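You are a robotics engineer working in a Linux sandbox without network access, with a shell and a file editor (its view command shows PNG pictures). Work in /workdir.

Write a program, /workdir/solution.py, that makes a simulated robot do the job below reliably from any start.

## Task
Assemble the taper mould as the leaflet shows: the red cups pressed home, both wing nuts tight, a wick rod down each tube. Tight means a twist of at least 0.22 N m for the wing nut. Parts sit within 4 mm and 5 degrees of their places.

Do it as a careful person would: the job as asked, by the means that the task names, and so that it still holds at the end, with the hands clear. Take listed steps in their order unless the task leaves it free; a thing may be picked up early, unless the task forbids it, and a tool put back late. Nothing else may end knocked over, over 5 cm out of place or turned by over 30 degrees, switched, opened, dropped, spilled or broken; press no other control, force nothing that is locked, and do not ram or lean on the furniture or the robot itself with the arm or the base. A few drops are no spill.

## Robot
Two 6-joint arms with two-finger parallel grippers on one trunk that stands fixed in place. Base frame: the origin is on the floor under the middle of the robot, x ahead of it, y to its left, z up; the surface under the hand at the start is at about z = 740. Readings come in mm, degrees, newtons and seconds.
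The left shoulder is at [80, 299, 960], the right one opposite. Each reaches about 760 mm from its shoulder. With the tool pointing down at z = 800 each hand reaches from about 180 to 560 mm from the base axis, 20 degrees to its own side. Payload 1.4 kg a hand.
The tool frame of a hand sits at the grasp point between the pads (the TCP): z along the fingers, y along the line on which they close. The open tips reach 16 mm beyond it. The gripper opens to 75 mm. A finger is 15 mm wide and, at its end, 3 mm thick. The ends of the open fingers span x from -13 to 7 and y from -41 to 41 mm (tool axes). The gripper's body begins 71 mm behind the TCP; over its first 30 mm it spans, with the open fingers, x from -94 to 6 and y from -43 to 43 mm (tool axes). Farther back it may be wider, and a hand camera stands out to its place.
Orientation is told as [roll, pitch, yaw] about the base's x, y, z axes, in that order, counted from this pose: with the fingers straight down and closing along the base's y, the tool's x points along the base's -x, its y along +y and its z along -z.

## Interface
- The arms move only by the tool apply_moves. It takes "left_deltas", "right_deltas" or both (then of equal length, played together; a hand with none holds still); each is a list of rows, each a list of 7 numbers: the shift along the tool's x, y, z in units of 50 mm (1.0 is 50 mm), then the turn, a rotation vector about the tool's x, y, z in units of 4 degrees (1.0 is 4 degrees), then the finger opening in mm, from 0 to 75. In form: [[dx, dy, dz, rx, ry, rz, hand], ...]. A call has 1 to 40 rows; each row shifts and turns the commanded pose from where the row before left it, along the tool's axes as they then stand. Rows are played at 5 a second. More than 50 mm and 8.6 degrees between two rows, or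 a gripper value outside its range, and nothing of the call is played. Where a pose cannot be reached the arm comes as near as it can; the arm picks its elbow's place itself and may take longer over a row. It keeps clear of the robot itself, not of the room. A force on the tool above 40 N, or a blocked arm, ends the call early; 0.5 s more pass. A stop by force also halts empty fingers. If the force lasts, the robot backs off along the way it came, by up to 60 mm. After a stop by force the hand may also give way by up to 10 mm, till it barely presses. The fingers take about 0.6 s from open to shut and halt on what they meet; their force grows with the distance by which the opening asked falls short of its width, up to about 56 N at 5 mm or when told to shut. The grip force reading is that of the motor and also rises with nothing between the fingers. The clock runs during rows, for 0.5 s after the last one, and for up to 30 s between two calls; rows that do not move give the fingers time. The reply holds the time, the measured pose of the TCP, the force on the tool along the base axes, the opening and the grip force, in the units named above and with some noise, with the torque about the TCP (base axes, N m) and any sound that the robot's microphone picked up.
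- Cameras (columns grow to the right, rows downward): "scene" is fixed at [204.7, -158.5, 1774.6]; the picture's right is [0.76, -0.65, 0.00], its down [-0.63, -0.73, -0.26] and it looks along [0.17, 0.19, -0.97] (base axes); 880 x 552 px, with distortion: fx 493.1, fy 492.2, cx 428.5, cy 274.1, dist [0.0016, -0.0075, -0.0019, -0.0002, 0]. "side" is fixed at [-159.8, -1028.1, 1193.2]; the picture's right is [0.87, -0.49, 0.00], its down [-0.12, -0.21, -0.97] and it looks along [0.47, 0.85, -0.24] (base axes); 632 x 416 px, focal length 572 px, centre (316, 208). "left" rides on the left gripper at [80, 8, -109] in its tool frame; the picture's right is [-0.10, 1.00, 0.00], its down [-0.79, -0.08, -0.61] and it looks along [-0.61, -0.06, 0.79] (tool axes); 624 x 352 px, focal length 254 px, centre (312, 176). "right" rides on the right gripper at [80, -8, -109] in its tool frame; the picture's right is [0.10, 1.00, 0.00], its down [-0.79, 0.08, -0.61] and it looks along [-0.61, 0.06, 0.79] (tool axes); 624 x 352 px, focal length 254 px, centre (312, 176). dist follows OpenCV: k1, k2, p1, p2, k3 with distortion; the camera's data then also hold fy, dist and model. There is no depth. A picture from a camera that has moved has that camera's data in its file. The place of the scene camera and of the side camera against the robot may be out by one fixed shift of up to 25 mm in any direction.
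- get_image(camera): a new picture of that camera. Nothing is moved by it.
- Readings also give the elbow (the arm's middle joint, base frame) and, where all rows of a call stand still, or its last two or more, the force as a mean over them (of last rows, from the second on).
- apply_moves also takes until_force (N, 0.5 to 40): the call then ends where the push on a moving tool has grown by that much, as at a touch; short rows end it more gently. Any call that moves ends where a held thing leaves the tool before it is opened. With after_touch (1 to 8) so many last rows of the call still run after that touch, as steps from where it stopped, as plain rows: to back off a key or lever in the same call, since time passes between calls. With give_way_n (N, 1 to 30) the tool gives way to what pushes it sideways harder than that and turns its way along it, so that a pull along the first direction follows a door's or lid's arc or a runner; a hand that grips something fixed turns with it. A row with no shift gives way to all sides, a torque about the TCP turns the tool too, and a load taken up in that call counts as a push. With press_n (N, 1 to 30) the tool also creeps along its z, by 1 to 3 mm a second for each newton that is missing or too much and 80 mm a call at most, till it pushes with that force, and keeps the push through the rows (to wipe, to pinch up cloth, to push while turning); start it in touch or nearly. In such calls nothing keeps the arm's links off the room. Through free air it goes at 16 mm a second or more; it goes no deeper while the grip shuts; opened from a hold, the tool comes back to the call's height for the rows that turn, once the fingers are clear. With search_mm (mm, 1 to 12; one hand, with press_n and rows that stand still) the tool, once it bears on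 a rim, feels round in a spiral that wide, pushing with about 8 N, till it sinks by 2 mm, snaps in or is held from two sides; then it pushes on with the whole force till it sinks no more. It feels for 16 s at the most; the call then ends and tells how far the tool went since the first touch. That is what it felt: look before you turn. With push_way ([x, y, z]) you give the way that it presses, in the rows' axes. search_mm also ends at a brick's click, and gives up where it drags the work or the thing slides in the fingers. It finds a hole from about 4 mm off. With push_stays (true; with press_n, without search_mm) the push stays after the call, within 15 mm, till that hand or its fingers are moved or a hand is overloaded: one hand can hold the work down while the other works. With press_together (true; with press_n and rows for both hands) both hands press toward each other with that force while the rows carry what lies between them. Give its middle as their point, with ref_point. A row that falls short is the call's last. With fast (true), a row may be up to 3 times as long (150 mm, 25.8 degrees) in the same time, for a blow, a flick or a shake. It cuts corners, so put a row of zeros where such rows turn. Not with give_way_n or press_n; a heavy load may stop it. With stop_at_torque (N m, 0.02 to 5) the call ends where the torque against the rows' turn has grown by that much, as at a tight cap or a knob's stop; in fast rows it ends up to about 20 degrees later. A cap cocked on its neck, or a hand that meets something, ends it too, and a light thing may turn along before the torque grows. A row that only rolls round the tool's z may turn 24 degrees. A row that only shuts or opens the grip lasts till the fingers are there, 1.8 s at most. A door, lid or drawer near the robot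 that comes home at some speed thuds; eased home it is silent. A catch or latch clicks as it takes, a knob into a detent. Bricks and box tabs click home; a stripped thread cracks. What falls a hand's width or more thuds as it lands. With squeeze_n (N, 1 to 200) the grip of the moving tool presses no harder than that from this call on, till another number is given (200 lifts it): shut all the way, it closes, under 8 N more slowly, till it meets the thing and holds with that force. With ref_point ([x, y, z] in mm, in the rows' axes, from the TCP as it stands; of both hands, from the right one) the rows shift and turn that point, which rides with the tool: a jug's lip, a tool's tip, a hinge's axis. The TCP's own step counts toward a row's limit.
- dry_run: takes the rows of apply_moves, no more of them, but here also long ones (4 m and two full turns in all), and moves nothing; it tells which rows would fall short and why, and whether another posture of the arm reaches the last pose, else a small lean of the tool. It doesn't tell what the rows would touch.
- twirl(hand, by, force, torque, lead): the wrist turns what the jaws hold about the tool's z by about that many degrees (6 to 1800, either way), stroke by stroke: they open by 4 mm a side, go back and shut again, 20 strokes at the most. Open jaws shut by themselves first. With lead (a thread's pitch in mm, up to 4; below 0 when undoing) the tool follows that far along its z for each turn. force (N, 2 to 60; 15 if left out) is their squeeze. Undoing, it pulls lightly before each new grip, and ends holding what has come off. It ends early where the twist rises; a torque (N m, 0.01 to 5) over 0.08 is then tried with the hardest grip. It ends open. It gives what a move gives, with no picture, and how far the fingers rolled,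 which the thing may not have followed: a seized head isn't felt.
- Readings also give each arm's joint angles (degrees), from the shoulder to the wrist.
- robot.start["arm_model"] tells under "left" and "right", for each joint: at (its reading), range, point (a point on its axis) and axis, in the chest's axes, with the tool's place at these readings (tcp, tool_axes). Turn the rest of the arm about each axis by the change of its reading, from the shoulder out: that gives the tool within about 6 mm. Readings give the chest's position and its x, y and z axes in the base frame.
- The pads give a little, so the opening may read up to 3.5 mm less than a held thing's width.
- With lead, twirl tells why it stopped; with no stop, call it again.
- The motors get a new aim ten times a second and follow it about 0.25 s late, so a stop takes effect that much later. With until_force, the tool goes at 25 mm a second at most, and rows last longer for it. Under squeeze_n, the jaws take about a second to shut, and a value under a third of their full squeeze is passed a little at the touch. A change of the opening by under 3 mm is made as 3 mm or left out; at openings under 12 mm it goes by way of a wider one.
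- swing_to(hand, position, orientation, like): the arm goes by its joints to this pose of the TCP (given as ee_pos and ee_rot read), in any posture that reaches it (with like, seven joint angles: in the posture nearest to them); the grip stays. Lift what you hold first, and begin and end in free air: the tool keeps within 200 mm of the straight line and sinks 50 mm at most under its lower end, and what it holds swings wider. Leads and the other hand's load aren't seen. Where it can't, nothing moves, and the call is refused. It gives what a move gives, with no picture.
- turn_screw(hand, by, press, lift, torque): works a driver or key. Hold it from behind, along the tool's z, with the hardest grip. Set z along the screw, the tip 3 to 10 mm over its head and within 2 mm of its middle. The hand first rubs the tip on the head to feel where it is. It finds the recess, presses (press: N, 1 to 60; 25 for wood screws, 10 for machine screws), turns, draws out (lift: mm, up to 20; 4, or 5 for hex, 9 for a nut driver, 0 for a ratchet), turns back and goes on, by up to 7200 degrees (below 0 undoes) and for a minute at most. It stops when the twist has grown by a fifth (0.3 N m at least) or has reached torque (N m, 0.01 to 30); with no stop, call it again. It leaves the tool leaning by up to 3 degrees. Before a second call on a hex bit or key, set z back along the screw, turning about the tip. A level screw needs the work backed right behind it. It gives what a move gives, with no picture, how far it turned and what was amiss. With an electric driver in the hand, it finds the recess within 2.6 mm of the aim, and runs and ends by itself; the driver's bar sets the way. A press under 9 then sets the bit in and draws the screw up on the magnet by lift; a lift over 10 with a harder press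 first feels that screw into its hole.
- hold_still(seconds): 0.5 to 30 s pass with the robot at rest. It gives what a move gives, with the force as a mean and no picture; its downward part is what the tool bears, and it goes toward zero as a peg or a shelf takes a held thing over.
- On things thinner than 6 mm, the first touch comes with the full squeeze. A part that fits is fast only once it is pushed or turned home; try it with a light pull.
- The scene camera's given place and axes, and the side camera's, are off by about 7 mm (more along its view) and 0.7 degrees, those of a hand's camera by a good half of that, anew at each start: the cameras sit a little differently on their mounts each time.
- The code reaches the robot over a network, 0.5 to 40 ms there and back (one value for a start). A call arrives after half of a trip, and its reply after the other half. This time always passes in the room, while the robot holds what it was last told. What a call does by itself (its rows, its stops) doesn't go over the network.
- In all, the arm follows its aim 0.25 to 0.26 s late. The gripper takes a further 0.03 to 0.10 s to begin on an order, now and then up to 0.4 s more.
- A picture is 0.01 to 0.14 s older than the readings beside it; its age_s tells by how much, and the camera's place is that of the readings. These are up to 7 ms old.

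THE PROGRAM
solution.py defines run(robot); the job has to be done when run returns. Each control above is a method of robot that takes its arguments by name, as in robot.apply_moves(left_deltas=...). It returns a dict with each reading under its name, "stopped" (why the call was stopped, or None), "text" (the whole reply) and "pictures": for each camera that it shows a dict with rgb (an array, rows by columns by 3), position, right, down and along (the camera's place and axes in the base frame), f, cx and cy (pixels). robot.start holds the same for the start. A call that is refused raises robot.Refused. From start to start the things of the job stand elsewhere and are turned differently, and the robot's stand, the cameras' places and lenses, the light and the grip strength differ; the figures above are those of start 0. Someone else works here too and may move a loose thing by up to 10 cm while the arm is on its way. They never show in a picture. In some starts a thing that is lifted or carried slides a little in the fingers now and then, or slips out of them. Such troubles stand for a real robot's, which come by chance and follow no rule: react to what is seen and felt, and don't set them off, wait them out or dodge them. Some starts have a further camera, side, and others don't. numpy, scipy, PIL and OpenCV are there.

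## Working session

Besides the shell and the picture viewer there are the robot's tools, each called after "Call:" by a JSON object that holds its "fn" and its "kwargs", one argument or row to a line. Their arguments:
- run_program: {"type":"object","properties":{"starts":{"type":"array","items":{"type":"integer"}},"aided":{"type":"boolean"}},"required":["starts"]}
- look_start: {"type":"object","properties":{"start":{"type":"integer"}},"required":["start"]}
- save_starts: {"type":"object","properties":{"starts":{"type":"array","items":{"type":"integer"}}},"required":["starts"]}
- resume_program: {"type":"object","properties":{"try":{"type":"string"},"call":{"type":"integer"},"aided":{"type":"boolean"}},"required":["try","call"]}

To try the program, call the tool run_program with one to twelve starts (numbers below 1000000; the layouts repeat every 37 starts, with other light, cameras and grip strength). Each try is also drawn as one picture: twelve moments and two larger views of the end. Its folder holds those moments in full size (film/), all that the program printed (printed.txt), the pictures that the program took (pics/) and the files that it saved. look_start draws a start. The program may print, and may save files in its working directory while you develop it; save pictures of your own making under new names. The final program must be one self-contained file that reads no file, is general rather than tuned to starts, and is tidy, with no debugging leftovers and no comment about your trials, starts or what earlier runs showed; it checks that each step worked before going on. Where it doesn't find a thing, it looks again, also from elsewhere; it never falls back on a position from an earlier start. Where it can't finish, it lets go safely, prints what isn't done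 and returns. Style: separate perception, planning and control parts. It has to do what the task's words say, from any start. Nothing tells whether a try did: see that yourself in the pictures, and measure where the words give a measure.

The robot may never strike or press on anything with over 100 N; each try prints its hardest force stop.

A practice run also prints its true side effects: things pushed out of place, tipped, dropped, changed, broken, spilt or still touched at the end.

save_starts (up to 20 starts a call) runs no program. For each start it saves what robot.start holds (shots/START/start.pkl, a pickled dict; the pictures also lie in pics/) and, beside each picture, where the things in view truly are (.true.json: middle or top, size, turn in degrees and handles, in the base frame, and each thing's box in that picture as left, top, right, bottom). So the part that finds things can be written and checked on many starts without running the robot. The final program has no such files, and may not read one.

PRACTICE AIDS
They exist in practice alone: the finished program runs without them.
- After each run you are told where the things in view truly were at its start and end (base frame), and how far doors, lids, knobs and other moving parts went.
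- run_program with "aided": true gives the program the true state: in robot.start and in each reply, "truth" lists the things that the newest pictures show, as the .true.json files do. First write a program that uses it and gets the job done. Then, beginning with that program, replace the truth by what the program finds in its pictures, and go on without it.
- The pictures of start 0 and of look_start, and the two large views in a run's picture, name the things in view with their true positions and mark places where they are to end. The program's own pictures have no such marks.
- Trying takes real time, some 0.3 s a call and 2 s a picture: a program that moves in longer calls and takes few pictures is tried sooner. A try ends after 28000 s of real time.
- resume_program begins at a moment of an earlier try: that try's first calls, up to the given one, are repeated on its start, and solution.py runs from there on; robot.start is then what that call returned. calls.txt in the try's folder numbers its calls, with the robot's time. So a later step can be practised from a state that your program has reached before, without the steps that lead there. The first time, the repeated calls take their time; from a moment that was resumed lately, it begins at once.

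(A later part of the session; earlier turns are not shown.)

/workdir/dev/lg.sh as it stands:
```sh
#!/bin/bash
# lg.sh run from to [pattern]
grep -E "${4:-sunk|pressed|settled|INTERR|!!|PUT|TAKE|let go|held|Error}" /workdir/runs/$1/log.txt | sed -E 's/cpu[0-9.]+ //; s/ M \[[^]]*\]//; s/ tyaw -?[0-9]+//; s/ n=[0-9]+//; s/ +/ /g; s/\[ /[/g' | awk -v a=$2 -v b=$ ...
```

Call:
{"fn": "run_program", "kwargs": {
  "starts": [148,149,150,151,152,153,154,155,156,157,158,159],
  "aided": true
}}

```text
start 148: the program ran to its end; ended at 1612 s after 697 calls; force stops 0; side effects: none; picture: runs/035_start148/film.png
truly, at the start (base frame, mm): mould tube middle [367.0, 179.0, 794.0], turned 23.0 degrees; wick rod middle [364.0, -290.0, 810.0], turned -90.0 degrees; mould tube middle [372.0, 121.0, 794.0], turned 68.0 degrees; wick rod middle [434.0, -291.0, 810.0], turned -90.0 degrees; mould tube middle [458.0, 365.0, 794.0], turned 141.0 degrees; wick rod middle [504.0, -290.0, 810.0], turned -90.0 degrees; mould tube middle [506.0, 271.0, 794.0], turned 41.0 degrees; wick rod middle [576.0, -290.0, 810.0], turned -90.0 degrees; guide plate middle [587.0, 30.0, 771.0], turned -90.0 degrees; tip cup middle [461.0, 443.0, 756.0], turned -175.0 degrees; tip cup middle [371.0, 288.0, 768.0], turned -156.0 degrees; tip cup middle [323.0, 5.0, 768.0], turned -21.0 degrees; tip cup middle [658.0, 273.0, 756.0], turned 88.0 degrees; wing nut middle [371.0, -221.0, 760.0], turned -45.0 degrees; wing nut middle [563.0, -155.0, 760.0], turned -54.0 degrees; mould base middle [460.0, 30.0, 812.0], turned -90.0 degrees
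truly, at the end (base frame, mm): mould tube middle [460.0, -48.0, 826.0], turned -7.0 degrees; wick rod middle [460.0, 107.0, 828.0], turned 0.0 degrees; mould tube middle [460.0, 56.0, 826.0], turned 69.0 degrees; wick rod middle [460.0, 5.0, 828.0], turned -180.0 degrees; mould tube middle [460.0, 108.0, 826.0], turned 96.0 degrees; wick rod middle [460.0, 56.0, 828.0], turned 180.0 degrees; mould tube middle [460.0, 4.0, 826.0], turned -4.0 degrees; wick rod middle [461.0, -48.0, 828.0], turned -180.0 degrees; guide plate middle [460.0, 30.0, 849.0], turned -90.0 degrees; tip cup middle [460.0, -48.0, 782.0], turned -7.0 degrees; tip cup middle [460.0, 56.0, 782.0], turned 150.0 degrees; tip cup middle [460.0, 108.0, 782.0], turned 8.0 degrees; tip cup middle [460.0, 4.0, 782.0], turned 79.0 degrees; wing nut middle [460.0, 162.0, 863.0], turned 53.0 degrees; wing nut middle [460.0, -102.0, 863.0], turned 101.0 degrees
done True

start 149: the program ran to its end; ended at 2466 s after 1055 calls; force stops 0; side effects: none; picture: runs/035_start149/film.png
truly, at the start (base frame, mm): mould tube middle [460.0, 295.0, 794.0], turned -152.0 degrees; wick rod middle [414.0, -290.0, 810.0], turned -90.0 degrees; mould tube middle [586.0, 313.0, 794.0], turned 76.0 degrees; wick rod middle [484.0, -291.0, 810.0], turned -90.0 degrees; mould tube middle [390.0, 279.0, 794.0], turned 2.0 degrees; wick rod middle [554.0, -290.0, 810.0], turned -90.0 degrees; mould tube middle [389.0, 194.0, 794.0], turned 97.0 degrees; wick rod middle [626.0, -291.0, 810.0], turned -90.0 degrees; guide plate middle [637.0, 30.0, 771.0], turned -90.0 degrees; tip cup middle [369.0, -12.0, 768.0], turned 64.0 degrees; tip cup middle [634.0, 403.0, 768.0], turned 69.0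 degrees; tip cup middle [609.0, 223.0, 768.0], turned -141.0 degrees; tip cup middle [463.0, 237.0, 768.0], turned -94.0 degrees; wing nut middle [612.0, -204.0, 760.0], turned -168.0 degrees; wing nut middle [507.0, -204.0, 760.0], turned -63.0 degrees
truly, at the end (base frame, mm): mould tube middle [510.0, 108.0, 826.0], turned 178.0 degrees; wick rod middle [510.0, 4.0, 828.0], turned -180.0 degrees; mould tube middle [510.0, 4.0, 826.0], turned 31.0 degrees; wick rod middle [510.0, 107.0, 828.0], turned -179.0 degrees; mould tube middle [510.0, 56.0, 826.0], turned -28.0 degrees; wick rod middle [510.0, 56.0, 828.0], turned -180.0 degrees; mould tube middle [510.0, -48.0, 826.0], turned 75.0 degrees; wick rod middle [510.0, -48.0, 828.0], turned -179.0 degrees; guide plate middle [510.0, 30.0, 849.0], turned 90.0 degrees; tip cup middle [510.0, 108.0, 782.0], turned 15.0 degrees; tip cup middle [510.0, -48.0, 782.0], turned 6.0 degrees; tip cup middle [510.0, 4.0, 782.0], turned -167.0 degrees; tip cup middle [510.0, 56.0, 782.0], turned -64.0 degrees; wing nut middle [510.0, -102.0, 863.0], turned 99.0 degrees; wing nut middle [510.0, 162.0, 863.0], turned 55.0 degrees
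done True

start 150: the program ran to its end; ended at 1637 s after 729 calls; force stops 0; side effects: none; picture: runs/035_start150/film.png
truly, at the start (base frame, mm): mould tube middle [269.0, 94.0, 752.0], turned 89.0 degrees; wick rod middle [364.0, -340.0, 810.0], turned -90.0 degrees; mould tube middle [524.0, 239.0, 794.0], turned -31.0 degrees; wick rod middle [434.0, -341.0, 810.0], turned -90.0 degrees; mould tube middle [447.0, 244.0, 794.0], turned 161.0 degrees; wick rod middle [504.0, -340.0, 810.0], turned -90.0 degrees; mould tube middle [620.0, 319.0, 794.0], turned 99.0 degrees; wick rod middle [576.0, -340.0, 810.0], turned -90.0 degrees; guide plate middle [587.0, -20.0, 771.0], turned -90.0 degrees; tip cup middle [326.0, 178.0, 768.0], turned 16.0 degrees; tip cup middle [359.0, 24.0, 768.0], turned 128.0 degrees; tip cup middle [469.0, 196.0, 768.0], turned -77.0 degrees; tip cup middle [397.0, 349.0, 768.0], turned -74.0 degrees; wing nut middle [473.0, -415.0, 748.0], turned 29.0 degrees; wing nut middle [498.0, -275.0, 760.0], turned 78.0 degrees
truly, at the end (base frame, mm): mould tube middle [460.0, -98.0, 826.0], turned -159.0 degrees; wick rod middle [460.0, 7.0, 828.0], turned 0.0 degrees; mould tube middle [460.0, 58.0, 826.0], turned -45.0 degrees; wick rod middle [460.0, 59.0, 828.0], turned 0.0 degrees; mould tube middle [460.0, 6.0, 826.0], turned 133.0 degrees; wick rod middle [460.0, -45.0, 828.0], turned 0.0 degrees; mould tube middle [460.0, -46.0, 826.0], turned 54.0 degrees; wick rod middle [460.0, -97.0, 828.0], turned 0.0 degrees; guide plate middle [460.0, -20.0, 849.0], turned -90.0 degrees; tip cup middle [460.0, 6.0, 782.0], turned -56.0 degrees; tip cup middle [460.0, -98.0, 782.0], turned 131.0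 degrees; tip cup middle [460.0, -46.0, 782.0], turned -81.0 degrees; tip cup middle [460.0, 58.0, 782.0], turned -156.0 degrees; wing nut middle [460.0, -152.0, 863.0], turned 52.0 degrees; wing nut middle [460.0, 112.0, 863.0], turned -141.0 degrees
done True

start 151: the program ran to its end; ended at 2062 s after 871 calls; force stops 0; side effects: none; picture: runs/035_start151/film.png
truly, at the start (base frame, mm): mould tube middle [386.0, 38.0, 794.0], turned -176.0 degrees; wick rod middle [414.0, -340.0, 810.0], turned -90.0 degrees; mould tube middle [305.0, 35.0, 752.0], turned -93.0 degrees; wick rod middle [484.0, -341.0, 810.0], turned -90.0 degrees; mould tube middle [316.0, 216.0, 752.0], turned -89.0 degrees; wick rod middle [554.0, -340.0, 810.0], turned -90.0 degrees; mould tube middle [421.0, 150.0, 794.0], turned 128.0 degrees; wick rod middle [626.0, -341.0, 810.0], turned -90.0 degrees; guide plate middle [637.0, -20.0, 771.0], turned -90.0 degrees; tip cup middle [613.0, 159.0, 768.0], turned -177.0 degrees; tip cup middle [404.0, -92.0, 768.0], turned -124.0 degrees; tip cup middle [503.0, 213.0, 768.0], turned -19.0 degrees; tip cup middle [529.0, 385.0, 756.0], turned 2.0 degrees; wing nut middle [536.0, -217.0, 760.0], turned -39.0 degrees; wing nut middle [635.0, -232.0, 760.0], turned -76.0 degrees; mould base middle [510.0, -20.0, 812.0], turned -90.0 degrees
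truly, at the end (base frame, mm): mould tube middle [510.0, -98.0, 826.0], turned 163.0 degrees; wick rod middle [510.0, 7.0, 828.0], turned 0.0 degrees; mould tube middle [510.0, -46.0, 826.0], turned 60.0 degrees; wick rod middle [510.0, 57.0, 828.0], turned 0.0 degrees; mould tube middle [510.0, 6.0, 826.0], turned -137.0 degrees; wick rod middle [510.0, -44.0, 828.0], turned 0.0 degrees; mould tube middle [510.0, 58.0, 826.0], turned 113.0 degrees; wick rod middle [510.0, -98.0, 828.0], turned 0.0 degrees; guide plate middle [510.0, -20.0, 849.0], turned 90.0 degrees; tip cup middle [510.0, -46.0, 782.0], turned 147.0 degrees; tip cup middle [510.0, -98.0, 782.0], turned -47.0 degrees; tip cup middle [510.0, 58.0, 782.0], turned -63.0 degrees; tip cup middle [510.0, 6.0, 782.0], turned -112.0 degrees; wing nut middle [510.0, -152.0, 863.0], turned 129.0 degrees; wing nut middle [510.0, 112.0, 863.0], turned 40.0 degrees
done True

start 152: the program ran to its end; ended at 1800 s after 767 calls; force stops 0; side effects: none; picture: runs/035_start152/film.png
truly, at the start (base frame, mm): mould tube middle [540.0, 327.0, 794.0], turned 156.0 degrees; wick rod middle [414.0, -340.0, 810.0], turned -90.0 degrees; mould tube middle [411.0, 158.0, 794.0], turned -23.0 degrees; wick rod middle [484.0, -341.0, 810.0], turned -90.0 degrees; mould tube middle [581.0, 264.0, 794.0], turned -73.0 degrees; wick rod middle [554.0, -340.0, 810.0], turned -90.0 degrees; mould tube middle [370.0, 321.0, 794.0], turned -151.0 degrees; wick rod middle [626.0, -341.0, 810.0], turned -90.0 degrees; guide plate middle [637.0, -20.0, 771.0], turned -90.0 degrees; tip cup middle [456.0, 229.0, 768.0], turned -43.0 degrees; tip cup middle [716.0, 350.0, 756.0], turned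 86.0 degrees; tip cup middle [429.0, -1.0, 768.0], turned 91.0 degrees; tip cup middle [648.0, 253.0, 768.0], turned -8.0 degrees; wing nut middle [555.0, -269.0, 760.0], turned -46.0 degrees; wing nut middle [512.0, -225.0, 760.0], turned -5.0 degrees; mould base middle [510.0, -20.0, 812.0], turned -90.0 degrees
truly, at the end (base frame, mm): mould tube middle [510.0, 58.0, 826.0], turned 126.0 degrees; wick rod middle [510.0, 6.0, 828.0], turned 0.0 degrees; mould tube middle [510.0, -46.0, 826.0], turned -52.0 degrees; wick rod middle [510.0, 59.0, 828.0], turned 0.0 degrees; mould tube middle [510.0, 5.0, 826.0], turned -135.0 degrees; wick rod middle [510.0, -46.0, 828.0], turned 2.0 degrees; mould tube middle [510.0, -98.0, 826.0], turned -167.0 degrees; wick rod middle [511.0, -98.0, 828.0], turned 0.0 degrees; guide plate middle [510.0, -21.0, 849.0], turned 90.0 degrees; tip cup middle [510.0, 58.0, 782.0], turned -163.0 degrees; tip cup middle [510.0, 6.0, 782.0], turned 111.0 degrees; tip cup middle [510.0, -98.0, 782.0], turned 98.0 degrees; tip cup middle [510.0, -46.0, 782.0], turned -29.0 degrees; wing nut middle [510.0, 112.0, 863.0], turned 53.0 degrees; wing nut middle [510.0, -152.0, 863.0], turned -98.0 degrees
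done True

start 153: the program ran to its end; ended at 1587 s after 674 calls; force stops 0; side effects: none; picture: runs/035_start153/film.png
truly, at the start (base frame, mm): mould tube middle [279.0, 289.0, 752.0], turned -128.0 degrees; wick rod middle [364.0, -440.0, 810.0], turned -90.0 degrees; mould tube middle [377.0, -109.0, 794.0], turned -175.0 degrees; wick rod middle [434.0, -441.0, 810.0], turned -90.0 degrees; mould tube middle [674.0, 275.0, 752.0], turned -65.0 degrees; wick rod middle [504.0, -440.0, 810.0], turned -90.0 degrees; mould tube middle [342.0, 196.0, 794.0], turned -67.0 degrees; wick rod middle [576.0, -440.0, 810.0], turned -90.0 degrees; guide plate middle [587.0, -120.0, 771.0], turned -90.0 degrees; tip cup middle [360.0, -52.0, 768.0], turned 87.0 degrees; tip cup middle [383.0, -206.0, 768.0], turned -41.0 degrees; tip cup middle [395.0, 197.0, 768.0], turned 116.0 degrees; tip cup middle [360.0, -4.0, 768.0], turned -172.0 degrees; wing nut middle [562.0, -357.0, 760.0], turned 3.0 degrees; wing nut middle [367.0, -362.0, 760.0], turned 177.0 degrees; mould base middle [460.0, -120.0, 812.0], turned -90.0 degrees
truly, at the end (base frame, mm): mould tube middle [460.0, -198.0, 826.0], turned 134.0 degrees; wick rod middle [460.0, -41.0, 828.0], turned 0.0 degrees; mould tube middle [460.0, -147.0, 826.0], turned 155.0 degrees; wick rod middle [460.0, -93.0, 828.0], turned 0.0 degrees; mould tube middle [460.0, -94.0, 826.0], turned 31.0 degrees; wick rod middle [460.0, -146.0, 828.0], turned 0.0 degrees; mould tube middle [461.0, -42.0, 826.0], turned -67.0 degrees; wick rod middle [460.0, -198.0, 828.0], turned 0.0 degrees; guide plate middle [461.0, -120.0, 849.0], turned -90.0 degrees; tip cup middle [460.0, -198.0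, 782.0], turned 99.0 degrees; tip cup middle [460.0, -146.0, 782.0], turned -49.0 degrees; tip cup middle [460.0, -42.0, 782.0], turned 69.0 degrees; tip cup middle [460.0, -94.0, 782.0], turned 164.0 degrees; wing nut middle [460.0, -252.0, 863.0], turned 67.0 degrees; wing nut middle [460.0, 12.0, 863.0], turned 24.0 degrees
done True

start 154: the program ran to its end; ended at 1818 s after 810 calls; force stops 0; side effects: none; picture: runs/035_start154/film.png
truly, at the start (base frame, mm): mould tube middle [433.0, 252.0, 794.0], turned -153.0 degrees; wick rod middle [414.0, -439.0, 810.0], turned -90.0 degrees; mould tube middle [368.0, -34.0, 794.0], turned 147.0 degrees; wick rod middle [484.0, -440.0, 810.0], turned -90.0 degrees; mould tube middle [521.0, 205.0, 794.0], turned -105.0 degrees; wick rod middle [554.0, -440.0, 810.0], turned -90.0 degrees; mould tube middle [598.0, 209.0, 794.0], turned 17.0 degrees; wick rod middle [626.0, -440.0, 810.0], turned -90.0 degrees; guide plate middle [637.0, -120.0, 771.0], turned -90.0 degrees; tip cup middle [479.0, 149.0, 768.0], turned -45.0 degrees; tip cup middle [421.0, 26.0, 768.0], turned 15.0 degrees; tip cup middle [393.0, 173.0, 768.0], turned 28.0 degrees; tip cup middle [551.0, 142.0, 768.0], turned 61.0 degrees; wing nut middle [426.0, -389.0, 760.0], turned -112.0 degrees; wing nut middle [479.0, -396.0, 760.0], turned -13.0 degrees; mould base middle [510.0, -120.0, 812.0], turned -90.0 degrees
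truly, at the end (base frame, mm): mould tube middle [510.0, -94.0, 826.0], turned 132.0 degrees; wick rod middle [511.0, -42.0, 828.0], turned 0.0 degrees; mould tube middle [511.0, -146.0, 826.0], turned 135.0 degrees; wick rod middle [511.0, -94.0, 828.0], turned 0.0 degrees; mould tube middle [511.0, -42.0, 826.0], turned -135.0 degrees; wick rod middle [511.0, -146.0, 828.0], turned 0.0 degrees; mould tube middle [510.0, -199.0, 826.0], turned -15.0 degrees; wick rod middle [510.0, -198.0, 828.0], turned 0.0 degrees; guide plate middle [510.0, -121.0, 849.0], turned 90.0 degrees; tip cup middle [510.0, -146.0, 782.0], turned -89.0 degrees; tip cup middle [510.0, -198.0, 782.0], turned -68.0 degrees; tip cup middle [510.0, -94.0, 782.0], turned 4.0 degrees; tip cup middle [510.0, -42.0, 782.0], turned 73.0 degrees; wing nut middle [510.0, 12.0, 863.0], turned 39.0 degrees; wing nut middle [510.0, -252.0, 863.0], turned 70.0 degrees
done True

start 155: the program ran to its end; ended at 1991 s after 858 calls; force stops 0; side effects: none; picture: runs/035_start155/film.png
truly, at the start (base frame, mm): mould tube middle [643.0, 371.0, 794.0], turned 28.0 degrees; wick rod middle [414.0, -239.0, 810.0], turned -90.0 degrees; mould tube middle [435.0, 222.0, 794.0], turned 167.0 degrees; wick rod middle [484.0, -240.0, 810.0], turned -90.0 degrees; mould tube middle [407.0, 271.0, 794.0], turned -56.0 degrees; wick rod middle [554.0, -240.0, 810.0], turned -90.0 degrees; mould tube middle [491.0, 337.0, 794.0], turned -167.0 degrees; wick rod middle [626.0, -240.0, 810.0], turned -90.0 degrees; guide plate middle [637.0, 80.0, 771.0], turned -90.0 degrees; tip cup middle [649.0, 496.0, 756.0], turned 2.0 degrees; tip cup middle [369.0, 346.0, 768.0],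 turned -88.0 degrees; tip cup middle [364.0, 107.0, 768.0], turned 69.0 degrees; tip cup middle [372.0, 173.0, 768.0], turned 151.0 degrees; wing nut middle [421.0, -181.0, 760.0], turned 65.0 degrees; wing nut middle [480.0, -171.0, 760.0], turned -153.0 degrees; mould base middle [510.0, 80.0, 812.0], turned -90.0 degrees
truly, at the end (base frame, mm): mould tube middle [510.0, 2.0, 826.0], turned -2.0 degrees; wick rod middle [510.0, 158.0, 828.0], turned -2.0 degrees; mould tube middle [510.0, 54.0, 826.0], turned 135.0 degrees; wick rod middle [510.0, 106.0, 828.0], turned 180.0 degrees; mould tube middle [510.0, 106.0, 826.0], turned -85.0 degrees; wick rod middle [511.0, 54.0, 828.0], turned 179.0 degrees; mould tube middle [510.0, 158.0, 826.0], turned 178.0 degrees; wick rod middle [510.0, 3.0, 828.0], turned -180.0 degrees; guide plate middle [511.0, 80.0, 849.0], turned 90.0 degrees; tip cup middle [510.0, 2.0, 782.0], turned -165.0 degrees; tip cup middle [510.0, 106.0, 782.0], turned -179.0 degrees; tip cup middle [510.0, 158.0, 782.0], turned 19.0 degrees; tip cup middle [510.0, 54.0, 782.0], turned -105.0 degrees; wing nut middle [510.0, -52.0, 863.0], turned 100.0 degrees; wing nut middle [510.0, 212.0, 863.0], turned 55.0 degrees
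done True

start 156: the program ran to its end; ended at 1891 s after 824 calls; force stops 1, the hardest at 40 N; side effects: none; picture: runs/035_start156/film.png
truly, at the start (base frame, mm): mould tube middle [365.0, 79.0, 794.0], turned 164.0 degrees; wick rod middle [364.0, -339.0, 810.0], turned -90.0 degrees; mould tube middle [316.0, 180.0, 794.0], turned -88.0 degrees; wick rod middle [434.0, -340.0, 810.0], turned -90.0 degrees; mould tube middle [601.0, 313.0, 794.0], turned 175.0 degrees; wick rod middle [504.0, -340.0, 810.0], turned -90.0 degrees; mould tube middle [378.0, 238.0, 794.0], turned 101.0 degrees; wick rod middle [576.0, -340.0, 810.0], turned -90.0 degrees; guide plate middle [587.0, -20.0, 771.0], turned -90.0 degrees; tip cup middle [313.0, -101.0, 768.0], turned -5.0 degrees; tip cup middle [605.0, 396.0, 756.0], turned -1.0 degrees; tip cup middle [507.0, 245.0, 768.0], turned 91.0 degrees; tip cup middle [662.0, 235.0, 756.0], turned -97.0 degrees; wing nut middle [443.0, -230.0, 760.0], turned 21.0 degrees; wing nut middle [517.0, -415.0, 750.0], turned 60.0 degrees; mould base middle [460.0, -20.0, 812.0], turned -90.0 degrees
truly, at the end (base frame, mm): mould tube middle [460.0, -46.0, 826.0], turned 134.0 degrees; wick rod middle [460.0, -45.0, 828.0], turned 0.0 degrees; mould tube middle [460.0, 58.0, 826.0], turned -88.0 degrees; wick rod middle [461.0, 7.0, 828.0], turned 0.0 degrees; mould tube middle [460.0, -98.0, 826.0], turned 100.0 degrees; wick rod middle [460.0, 60.0, 828.0], turned 0.0 degrees; mould tube middle [460.0, 6.0, 826.0], turned 87.0 degrees; wick rod middle [461.0, -98.0, 828.0], turned 0.0 degrees; guide plate middle [461.0, -20.0, 849.0], turned -90.0 degrees; tip cup middle [460.0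, -98.0, 782.0], turned -8.0 degrees; tip cup middle [460.0, -46.0, 782.0], turned -172.0 degrees; tip cup middle [460.0, 58.0, 782.0], turned 49.0 degrees; tip cup middle [460.0, 6.0, 782.0], turned -138.0 degrees; wing nut middle [460.0, -152.0, 863.0], turned 82.0 degrees; wing nut middle [460.0, 112.0, 863.0], turned 39.0 degrees
done True

start 157: the program ran to its end; ended at 2350 s after 984 calls; force stops 0; side effects: none; picture: runs/035_start157/film.png
truly, at the start (base frame, mm): mould tube middle [563.0, 303.0, 794.0], turned 168.0 degrees; wick rod middle [414.0, -390.0, 810.0], turned -90.0 degrees; mould tube middle [417.0, 94.0, 794.0], turned 51.0 degrees; wick rod middle [484.0, -391.0, 810.0], turned -90.0 degrees; mould tube middle [501.0, 281.0, 794.0], turned -16.0 degrees; wick rod middle [554.0, -390.0, 810.0], turned -90.0 degrees; mould tube middle [370.0, 306.0, 794.0], turned 156.0 degrees; wick rod middle [626.0, -391.0, 810.0], turned -90.0 degrees; guide plate middle [637.0, -70.0, 771.0], turned -90.0 degrees; tip cup middle [329.0, -92.0, 756.0], turned 90.0 degrees; tip cup middle [390.0, 250.0, 768.0], turned 113.0 degrees; tip cup middle [538.0, 214.0, 768.0], turned 32.0 degrees; tip cup middle [665.0, 299.0, 768.0], turned -124.0 degrees; wing nut middle [582.0, -326.0, 760.0], turned -32.0 degrees; wing nut middle [521.0, -305.0, 760.0], turned -105.0 degrees; mould base middle [510.0, -70.0, 812.0], turned -90.0 degrees
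truly, at the end (base frame, mm): mould tube middle [511.0, -96.0, 826.0], turned 94.0 degrees; wick rod middle [510.0, 7.0, 828.0], turned 0.0 degrees; mould tube middle [510.0, -148.0, 826.0], turned 23.0 degrees; wick rod middle [510.0, -45.0, 828.0], turned 1.0 degrees; mould tube middle [510.0, 8.0, 826.0], turned -46.0 degrees; wick rod middle [510.0, -97.0, 828.0], turned 0.0 degrees; mould tube middle [511.0, -44.0, 826.0], turned 122.0 degrees; wick rod middle [510.0, -149.0, 828.0], turned 0.0 degrees; guide plate middle [511.0, -71.0, 849.0], turned 90.0 degrees; tip cup middle [511.0, -148.0, 782.0], turned -56.0 degrees; tip cup middle [511.0, 8.0, 782.0], turned 90.0 degrees; tip cup middle [511.0, -44.0, 782.0], turned -33.0 degrees; tip cup middle [511.0, -96.0, 782.0], turned -161.0 degrees; wing nut middle [511.0, 62.0, 863.0], turned 48.0 degrees; wing nut middle [511.0, -202.0, 863.0], turned 83.0 degrees
done True

start 158: the program ran to its end; ended at 1685 s after 724 calls; force stops 0; side effects: none; picture: runs/035_start158/film.png
truly, at the start (base frame, mm): mould tube middle [316.0, 139.0, 794.0], turned -107.0 degrees; wick rod middle [364.0, -289.0, 810.0], turned -90.0 degrees; mould tube middle [420.0, 390.0, 794.0], turned 165.0 degrees; wick rod middle [434.0, -290.0, 810.0], turned -90.0 degrees; mould tube middle [327.0, 198.0, 794.0], turned -40.0 degrees; wick rod middle [504.0, -290.0, 810.0], turned -90.0 degrees; mould tube middle [467.0, 391.0, 794.0], turned -138.0 degrees; wick rod middle [576.0, -290.0, 810.0], turned -90.0 degrees; guide plate middle [587.0, 30.0, 771.0], turned -90.0 degrees; tip cup middle [326.0, 260.0, 768.0], turned -70.0 degrees; tip cup middle [371.0, -63.0, 768.0], turned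 -24.0 degrees; tip cup middle [616.0, 292.0, 768.0], turned -66.0 degrees; tip cup middle [363.0, 81.0, 768.0], turned -9.0 degrees; wing nut middle [435.0, -241.0, 760.0], turned 135.0 degrees; wing nut middle [504.0, -230.0, 760.0], turned 17.0 degrees; mould base middle [460.0, 30.0, 812.0], turned -90.0 degrees
truly, at the end (base frame, mm): mould tube middle [460.0, 108.0, 826.0], turned -90.0 degrees; wick rod middle [460.0, 107.0, 828.0], turned 2.0 degrees; mould tube middle [460.0, -48.0, 826.0], turned 121.0 degrees; wick rod middle [461.0, 4.0, 828.0], turned -180.0 degrees; mould tube middle [460.0, 56.0, 826.0], turned -55.0 degrees; wick rod middle [460.0, 57.0, 828.0], turned 180.0 degrees; mould tube middle [460.0, 4.0, 826.0], turned -165.0 degrees; wick rod middle [461.0, -47.0, 828.0], turned -180.0 degrees; guide plate middle [460.0, 29.0, 849.0], turned -90.0 degrees; tip cup middle [460.0, 56.0, 782.0], turned -155.0 degrees; tip cup middle [460.0, -48.0, 782.0], turned 11.0 degrees; tip cup middle [460.0, 4.0, 782.0], turned -119.0 degrees; tip cup middle [460.0, 108.0, 782.0], turned -16.0 degrees; wing nut middle [460.0, -102.0, 863.0], turned -83.0 degrees; wing nut middle [460.0, 162.0, 863.0], turned 53.0 degrees
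done True

start 159: the program ran to its end; ended at 1628 s after 691 calls; force stops 0; side effects: none; picture: runs/035_start159/film.png
truly, at the start (base frame, mm): mould tube middle [339.0, 403.0, 752.0], turned 5.0 degrees; wick rod middle [314.0, -340.0, 810.0], turned -90.0 degrees; mould tube middle [512.0, 340.0, 794.0], turned -84.0 degrees; wick rod middle [384.0, -341.0, 810.0], turned -90.0 degrees; mould tube middle [239.0, 410.0, 752.0], turned 2.0 degrees; wick rod middle [454.0, -340.0, 810.0], turned -90.0 degrees; mould tube middle [576.0, 256.0, 794.0], turned 147.0 degrees; wick rod middle [526.0, -340.0, 810.0], turned -90.0 degrees; guide plate middle [537.0, -20.0, 771.0], turned -90.0 degrees; tip cup middle [424.0, 289.0, 768.0], turned 147.0 degrees; tip cup middle [267.0, 116.0, 768.0], turned 45.0 degrees; tip cup middle [292.0, 214.0, 768.0], turned 93.0 degrees; tip cup middle [307.0, -15.0, 768.0], turned -31.0 degrees; wing nut middle [291.0, -399.0, 757.0], turned -75.0 degrees; wing nut middle [421.0, -209.0, 760.0], turned 57.0 degrees; mould base middle [410.0, -20.0, 812.0], turned -90.0 degrees
truly, at the end (base frame, mm): mould tube middle [410.0, 5.0, 826.0], turned -165.0 degrees; wick rod middle [410.0, 7.0, 828.0], turned 0.0 degrees; mould tube middle [410.0, 58.0, 826.0], turned -113.0 degrees; wick rod middle [411.0, -45.0, 828.0], turned 0.0 degrees; mould tube middle [410.0, -98.0, 826.0], turned -145.0 degrees; wick rod middle [410.0, 59.0, 828.0], turned 0.0 degrees; mould tube middle [410.0, -46.0, 826.0], turned 103.0 degrees; wick rod middle [410.0, -98.0, 828.0], turned 0.0 degrees; guide plate middle [410.0, -20.0, 849.0], turned -90.0 degrees; tip cup middle [410.0, -46.0, 782.0], turned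 102.0 degrees; tip cup middle [410.0, -98.0, 782.0], turned 13.0 degrees; tip cup middle [410.0, 6.0, 782.0], turned 86.0 degrees; tip cup middle [410.0, 58.0, 782.0], turned -6.0 degrees; wing nut middle [410.0, -152.0, 863.0], turned -80.0 degrees; wing nut middle [410.0, 112.0, 863.0], turned -143.0 degrees
done True
```

```bash
cd /workdir; for d in runs/035_*; do echo "== $d $(tail -1 $d/log.txt)"; grep "INTERR\|pop\|RIDD\|SEARCH\|LOOK FAILED\|LOGERR" $d/log.txt | cut -c1-140; done
```

```text
== runs/035_start148  697 1612 cpu 129
 576 1366   LOOK FAILED
 584 1379   LOOK FAILED
== runs/035_start149 1055 2466 cpu 229
 269  516 INTERR Trying again: the tube has given way in the fingers.
 308  604 INTERR Trying again: the tube doesn't go in.
 310  607  RIDDANCE cost 7.4 [-120.   -30.   775.1] slant 50
 369  732 INTERR Trying again: the tube doesn't go in.
 371  735  RIDDANCE cost 5.3 [-105.  -195.   770.7] slant 30
 379  753 INTERR Trying again: the part isn't where it was.
 591 1301 INTERR Trying again: stopped in row 4 (right hand): the held thing left the tool; the commanded pose is now the measured one.
 593 1304  RIDDANCE cost 2.9 [-103.8 -122.2  763.4] slant 30
 603 1330 INTERR Trying again: the part lies otherwise than it seemed.
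 616 1364 INTERR Trying again: the fingers shut to 0.0 mm on the wing nut.
 618 1367 SEARCH wing nut
 623 1383 INTERR Trying again: the part lies otherwise than it seemed.
 629 1391 INTERR Trying again: the part lies otherwise than it seemed.
 633 1397 INTERR Trying again: the part lies otherwise than it seemed.
 640 1407 INTERR Trying again: the part lies otherwise than it seemed.
 653 1430  RIDDANCE cost 3.2 [-104.3 -122.8  761.8] slant 30
 662 1443 INTERR Trying again: the part isn't where it was.
 667 1460 INTERR Trying again: the part lies otherwise than it seemed.
 809 1875 INTERR Trying again: the fingers shut to 22.3 mm on the wick rod.
 823 1920 INTERR Trying again: the fingers shut to 22.8 mm on the wick rod.
 835 1944 INTERR Trying again: the fingers shut to 22.3 mm on the wick rod.
 847 1972 INTERR Trying again: the fingers shut to 22.3 mm on the wick rod.
 861 2012 INTERR Trying again: the fingers shut to 22.3 mm on the wick rod.
 873 2041 INTERR Trying again: the fingers shut to 22.3 mm on the wick rod.
 887 2081 INTERR Trying again: the fingers shut to 22.3 mm on the wick rod.
 899 2108 INTERR Trying again: the fingers shut to 22.6 mm on the wick rod.
 913 2152 INTERR Trying again: the fingers shut to 22.6 mm on the wick rod.
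 927 2192 INTERR Trying again: the fingers shut to 22.6 mm on the wick rod.
== runs/035_start150  729 1637 cpu 159
  65  132 INTERR Trying again: the part isn't where it was.
  67  136 SEARCH cup
 336  665 INTERR Trying again: stopped in row 9 (right hand): the held thing left the tool; the commanded pose is now the measured one.
 338  668 SEARCH wing nut
 460 1009 INTERR Trying again: the fingers shut to 0.0 mm on the wing nut.
 462 1012 SEARCH wing nut
 467 1023 INTERR Trying again: the part lies otherwise than it seemed.
 660 1503   LOOK FAILED
 692 1564 INTERR Trying again: stopped in row 6 (right hand): the held thing left the tool; the commanded pose is now the measured one.
 694 1568 SEARCH wick rod
== runs/035_start151  871 2062 cpu 191
  65  135 INTERR Trying again: the part isn't where it was.
 173  366   LOOK FAILED
 523 1254  RIDDANCE cost 2.9 [-122.1   16.3  765.4] slant 0
 532 1281 INTERR Trying again: the part lies otherwise than it seemed.
 536 1288 INTERR Trying again: the part lies otherwise than it seemed.
 558 1339 INTERR Trying again: the part lies otherwise than it seemed.
 712 1737   LOOK FAILED
 813 1946   LOOK FAILED
== runs/035_start152  767 1800 cpu 166
 129  270 INTERR Trying again: the part lies otherwise than it seemed.
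 152  317 INTERR Trying again: the part lies otherwise than it seemed.
 157  335 INTERR Trying again: the part lies otherwise than it seemed.
 162  354 INTERR Trying again: the part lies otherwise than it seemed.
 379  789  RIDDANCE cost 2.8 [-122.2   16.3  765.5] slant 0
 406  857 INTERR Trying again: the part lies otherwise than it seemed.
 656 1570   LOOK FAILED
== runs/035_start153  674 1587 cpu 152
 456 1053 INTERR Trying again: the part lies otherwise than it seemed.
 458 1056 SEARCH wick rod
 476 1096 SEARCH wick rod
== runs/035_start154  810 1818 cpu 153
 358  722 INTERR Trying again: the part lies otherwise than it seemed.
 563 1223 INTERR Trying again: stopped in row 3 (left hand): the held thing left the tool; the commanded pose is now the measured one.
 646 1498   LOOK FAILED
== runs/035_start155  858 1991 cpu 169
 347  696 INTERR Trying again: the part isn't where it was.
 447  996 INTERR Trying again: stopped in row 8 (right hand): the held thing left the tool; the commanded pose is now the measured one.
 449  999 SEARCH wing nut
 454 1014 INTERR Trying again: the part lies otherwise than it seemed.
 468 1040  RIDDANCE cost 2.5 [-47.9 224.9 761.2] slant 30
 477 1060 INTERR Trying again: the part isn't where it was.
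 499 1109 INTERR Trying again: the part lies otherwise than it seemed.
 606 1446 INTERR Trying again: the fingers missed the nut on its stud.
== runs/035_start156  824 1891 cpu 178
 411  835  RIDDANCE cost 2.6 [-118.6   12.5  762.6] slant 15
 419  855 INTERR Trying again: the part isn't where it was.
 425  864 INTERR Trying again: the part lies otherwise than it seemed.
 431  873 INTERR Trying again: the part lies otherwise than it seemed.
 553 1229 INTERR Trying again: stopped in row 4 (right hand): the force on the tool passed its limit at 40 N (the readings are from after th
 555 1232  RIDDANCE cost 3.2 [-121.7   16.9  764.6] slant 30
 565 1258 INTERR Trying again: the part lies otherwise than it seemed.
 578 1281 INTERR Trying again: stopped in row 5 (left hand): the held thing left the tool; the commanded pose is now the measured one.
 580 1284 SEARCH wing nut
== runs/035_start157  984 2350 cpu 197
  69  138   LOOK FAILED
 478 1095  RIDDANCE cost 2.9 [-121.1    2.3  764.3] slant 15
 487 1121 INTERR Trying again: the part lies otherwise than it seemed.
 500 1145 INTERR Trying again: stopped in row 5 (left hand): the held thing left the tool; the commanded pose is now the measured one.
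 502 1148 SEARCH wing nut
 510 1166 INTERR Trying again: something is in the hand's way.
 769 1839 INTERR Trying again: the wick rod doesn't go in.
 796 1921 INTERR Trying again: the wick rod doesn't go in.
 823 2003 INTERR Trying again: the wick rod doesn't go in.
 850 2086 INTERR Trying again: the wick rod doesn't go in.
== runs/035_start158  724 1685 cpu 144
 425  956  RIDDANCE cost 2.3 [-122.6  -29.9  762.6] slant 15
 462 1042  RIDDANCE cost 2.8 [-118.5   62.5  761.5] slant 15
 472 1068 INTERR Trying again: the part isn't where it was.
 492 1116 INTERR Trying again: the part lies otherwise than it seemed.
 607 1446   LOOK FAILED
 615 1460   LOOK FAILED
== runs/035_start159  691 1628 cpu 159
 310  633 INTERR Trying again: the part lies otherwise than it seemed.
 332  692 INTERR Trying again: the part lies otherwise than it seemed.
 337  709 INTERR Trying again: the part lies otherwise than it seemed.
 359  762 INTERR Trying again: the part isn't where it was.
 473 1087 INTERR Trying again: the part lies otherwise than it seemed.
```

```bash
cd /workdir; cat runs/035_*/log.txt | grep -c "PUT [0-3] .*826"; cat runs/035_*/log.txt | grep "twisted" | awk '{print $4,$7}' | sort | uniq -c; grep -h -B1 "twisted.*False" runs/035_*/log.txt | cut -c1-100 | head -40
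```

```text
51
      5 0.5 False
     52 0.5 True
      3 2.0 False
     49 2.0 True
 283  543   at h 6.6
 284  548   twisted 2.0 h 6.6 False [2.  1.5]
--
 292  567   at h 6.8
 293  573   twisted 2.0 h 6.8 False [0.2 1.4]
--
 299  583   at h 14.6
 300  589   twisted 0.5 h 11.6 False [2.9 0.5]
--
 305  597   at h 14.2
 306  602   twisted 0.5 h 12.3 False [2.7 1.7]
--
 344  676   at h 14.5
 345  681   twisted 0.5 h 9.5 False [-0.9 -0.5]
--
 351  692   at h 16.6
 352  696   twisted 0.5 h 17.5 False [2.8 1.3]
--
 358  706   at h 16.6
 359  712   twisted 0.5 h 13.7 False [ 0.1 -2.2]
--
 366  725   at h 5.3
 367  730   twisted 2.0 h 5.0 False [-0.1  2.8]
```

```bash
cd /workdir/dev; W=175 ./lg.sh 035_start149 245 385 'INTERR|!!|PUT|TAKE|let go|confirm|LOSE|took|RIDD|twisted|held|revised' | head -70
```

```text
 248 477 took tcp [-124.3 160.9 817.1] sl 30 F [0.2 -0.5 -0.2] w 22.8 g 38
 249 477 look69 r 84/98 s3 m[0.4 -0.1 -0. ] hf 43/115 s0 d[-0.1 -0.3 0.4 0.2 0.5 -0.1] held tube [-121.5 164.7 793.8] tilt 0 err [-0.5 0.7 -0.2] ttilt 1
 250 479 PUT 0 cost 0.7 [0. -78. 826.] slant 30
 252 484 look70 r 130/165 s1 m[-0.1 0.2 -0.1] hf 13/64 s1 d[0.8 0.1 0.7 -0.1 0.2 0.1] held tube [-2.1 -77.4 878.2] tilt 1 err [0.9 -0.4 -0.8] ttilt 1
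 258 495 look71 r 112/140 s1 m[0.1 0.1 0. ] hf 56/114 s1 d[-0.3 -0.4 0.9 0.1 -0.8 -0.1] held tube [-0.2 -77.7 841.2] tilt 0 err [0.8 0.3 -0.8] ttilt 1
 263 504 look72 r 112/137 s0 m[0. 0. -0.] hf 58/114 s1 d[-0.3 -0.3 0.9 0. -0.6 -0. ] held tube [-0.5 -78.7 843.4] tilt 0 err [0.5 0.3 -0.6] ttilt 1
 267 513 twisted 0.5 h 7.3 True [-0.6 0.6]
 268 516 twisted 2.0 h -0.3 True [1. 0.6]
 269 516 look73 r 115/138 s1 m[0. 0.1 -0.2] hf 67/113 s3 d[-0. -0. -0. 0. 0. 0.] held tube [2.5 -76.9 832.9] tilt 1 err [2.5 1.1 6.9] ttilt 0
 269 516 INTERR Trying again: the tube has given way in the fingers.
 271 520 PUT 0 cost 0.8 [0. -78. 826.] slant 29
 273 522 look74 r 135/163 s1 m[0. -0.2 0.2] hf 34/114 s1 d[0.5 0. 0.9 0.2 -1. -0.1] held tube [0.1 -78.5 880.6] tilt 0 err [2.1 0.5 6.6] ttilt 1
 279 533 look75 r 128/155 s6 m[0.1 -0.6 -0.2] hf 30/114 s1 d[0.9 0.1 0.3 -0.1 1. 0. ] held tube [0.6 -77.6 844.6] tilt 0 err [2.6 1.4 6.6] ttilt 1
 282 540 twisted 0.5 h 9.2 True [2.6 0.1]
 284 548 twisted 2.0 h 6.6 False [2. 1.5]
 286 550 look76 r 121/141 s2 m[0.1 -0.2 -0.3] hf 39/111 s0 d[0.1 -0. 0.2 -0.2 0.9 0.2] held tube [2.3 -77.1 838.3] tilt 0 err [2.3 0.9 7.3] ttilt 1
 291 564 twisted 0.5 h 7.2 True [0.5 1.3]
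 293 573 twisted 2.0 h 6.8 False [0.2 1.4]
 295 574 look77 r 124/151 s6 m[0.3 -0.6 -0.2] hf 33/113 s1 d[0.2 -0.2 0.6 -0.8 -0.3 0.4] held tube [2.6 -76.6 842. ] tilt 0 err [1.6 1.4 7. ] ttilt 1
 300 589 twisted 0.5 h 11.6 False [2.9 0.5]
 302 590 look78 r 123/147 s2 m[0.1 -0.1 -0.2] hf 31/112 s1 d[0.1 -0. -0.3 -0.4 1.6 0.1] held tube [1.8 -77. 842.2] tilt 0 err [1.8 1. 7.2] ttilt 1
 306 602 twisted 0.5 h 12.3 False [2.7 1.7]
 308 604 look79 r 123/146 s1 m[-0.1 0.1 -0.1] hf 36/113 s1 d[0.8 -0. -0.4 -0.4 1.5 0.4] held tube [0.7 -77.7 844. ] tilt 0 err [2.7 0.3 7. ] ttilt 1
 308 604 INTERR Trying again: the tube doesn't go in.
 310 607 RIDDANCE cost 7.4 [-120. -30. 775.1] slant 50
 312 614 look80 r 109/121 s3 m[0. -0.1 0. ] hf 44/118 s2 d[-0.5 0.7 0.3 0.4 0.4 -0.3] held tube [-120.9 -29.5 806. ] tilt 74 err [-2.9 6.5 0. ] ttilt 75
 315 621 let go tube [-120.3 -28. 774.2] tilt 75 err [-12.3 -3. 9.2] ttilt 90 tcp [-131.5 -20. 782.9] sl 50 F [0.4 -1.5 1.2] w 33.8 g 0
 316 622 TAKE right tube [-120.3 -28. 765. ] tilt 90 err [-12.3 -3. -0. ] ttilt 90 cost 3.5 slant 38 open 40
 318 625 revised tube [-120.3 -28. 765. ] tilt 90 err [-12.3 -3. -0. ] ttilt 90
 320 627 revised tube [-120.3 -28. 765. ] tilt 90 err [-12.3 -3. -0. ] ttilt 90
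 325 639 took tcp [-135.2 -9.2 769.6] sl 38 F [-1.3 -1.6 0.9] w 22.6 g 37
 326 639 look83 r 32/32 s0 m[-0. 0. -0.] hf 59/116 s2 d[-1.2 -0.3 0.9 0.1 -0.6 -0.4] held tube [-120.6 -28.2 765. ] tilt 90 err [-3.6 4.8 -0. ] ttilt 90
 327 640 PUT 0 cost 2.2 [0. -78. 826.] slant 52
 329 647 look84 r 57/84 s1 m[-0.1 0.2 0.1] hf 32/111 s2 d[-0.6 -0.4 -1.1 -0.4 0.4 0.5] held tube [-5.3 -76.8 875.6] tilt 1 err [-0.3 0.2 5.6] ttilt 2
 335 658 look85 r 76/100 s1 m[0.1 0.3 0. ] hf 39/115 s1 d[0.2 -0.3 0. 0.1 1.3 -0.3] held tube [-1.2 -78.4 841.5] tilt 1 err [-0.2 -0.4 5.5] ttilt 1
 340 667 look86 r 74/102 s4 m[0.3 0. 0.3] hf 39/113 s1 d[0.6 -0.4 0.2 -0. 1.4 -0.1] held tube [-1.1 -79. 842. ] tilt 1 err [-0.1 0. 5. ] ttilt 1
 345 681 twisted 0.5 h 9.5 False [-0.9 -0.5]
 347 683 look87 r 71/95 s2 m[-0. 0.1 -0.3] hf 45/113 s1 d[-0.2 -0.3 0.3 0.1 0.7 -0.1] held tube [-0.9 -77.9 840.7] tilt 0 err [0.1 0.1 5.7] ttilt 0
 352 696 twisted 0.5 h 17.5 False [2.8 1.3]
 354 698 look88 r 66/90 s1 m[-0. 0. 0.1] hf 34/113 s1 d[0.5 -0.3 -0.7 -0.1 1.4 0. ] held tube [3.3 -76.4 843.6] tilt 1 err [0.3 0.6 5.6] ttilt 1
 359 712 twisted 0.5 h 13.7 False [0.1 -2.2]
 361 713 look89 r 74/100 s0 m[-0. 0.2 -0.1] hf 39/113 s1 d[0.2 -0.3 0.2 -0. 0.9 -0. ] held tube [-1. -78.2 841.6] tilt 0 err [0. -0.2 5.6] ttilt 1
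 365 722 twisted 0.5 h 8.0 True [-0.2 2.4]
 367 730 twisted 2.0 h 5.0 False [-0.1 2.8]
 369 732 look90 r 73/102 s2 m[-0.3 0.3 -0.1] hf 38/112 s1 d[0.6 -0.3 0.5 -0.1 1.1 0.2] held tube [-1.1 -77.8 842.5] tilt 0 err [0.9 0.2 5.5] ttilt 1
 369 732 INTERR Trying again: the tube doesn't go in.
 371 735 RIDDANCE cost 5.3 [-105. -195. 770.7] slant 30
 373 743 look91 r 52/52 s1 m[0.1 -0.2 -0.1] hf 36/119 s2 d[-0.5 0.1 1.1 0.3 0.9 -0.6] held tube [-104.2 -194.2 799. ] tilt 81 err [-0.2 5.8 1. ] ttilt 82
 376 750 let go tube [-104.6 -194. 770.6] tilt 82 err [0.4 5. 5.6] ttilt 90 tcp [-104.8 -171.1 778.5] sl 30 F [-1. -0.1 0.7] w 33.6 g 0
 377 751 TAKE right tube [-104.6 -194. 765. ] tilt 90 err [0.4 5. -0. ] ttilt 90 cost 3.5 slant 38 open 40
 379 753 LOSE tube [-104.6 -194. 765. ] tilt 90 err [0.4 5. -0. ] ttilt 90
 379 753 INTERR Trying again: the part isn't where it was.
 381 757 TAKE right tube [-99.6 -198.7 764.9] tilt 90 err [5.4 0.3 -0.1] ttilt 90 cost 3.5 slant 37 open 40
 383 759 revised tube [-99.6 -198.8 764.9] tilt 90 err [5.4 0.2 -0.1] ttilt 90
 385 762 revised tube [-104.9 -198.5 763.9] tilt 90 err [0.1 0.5 -1.1] ttilt 90
```

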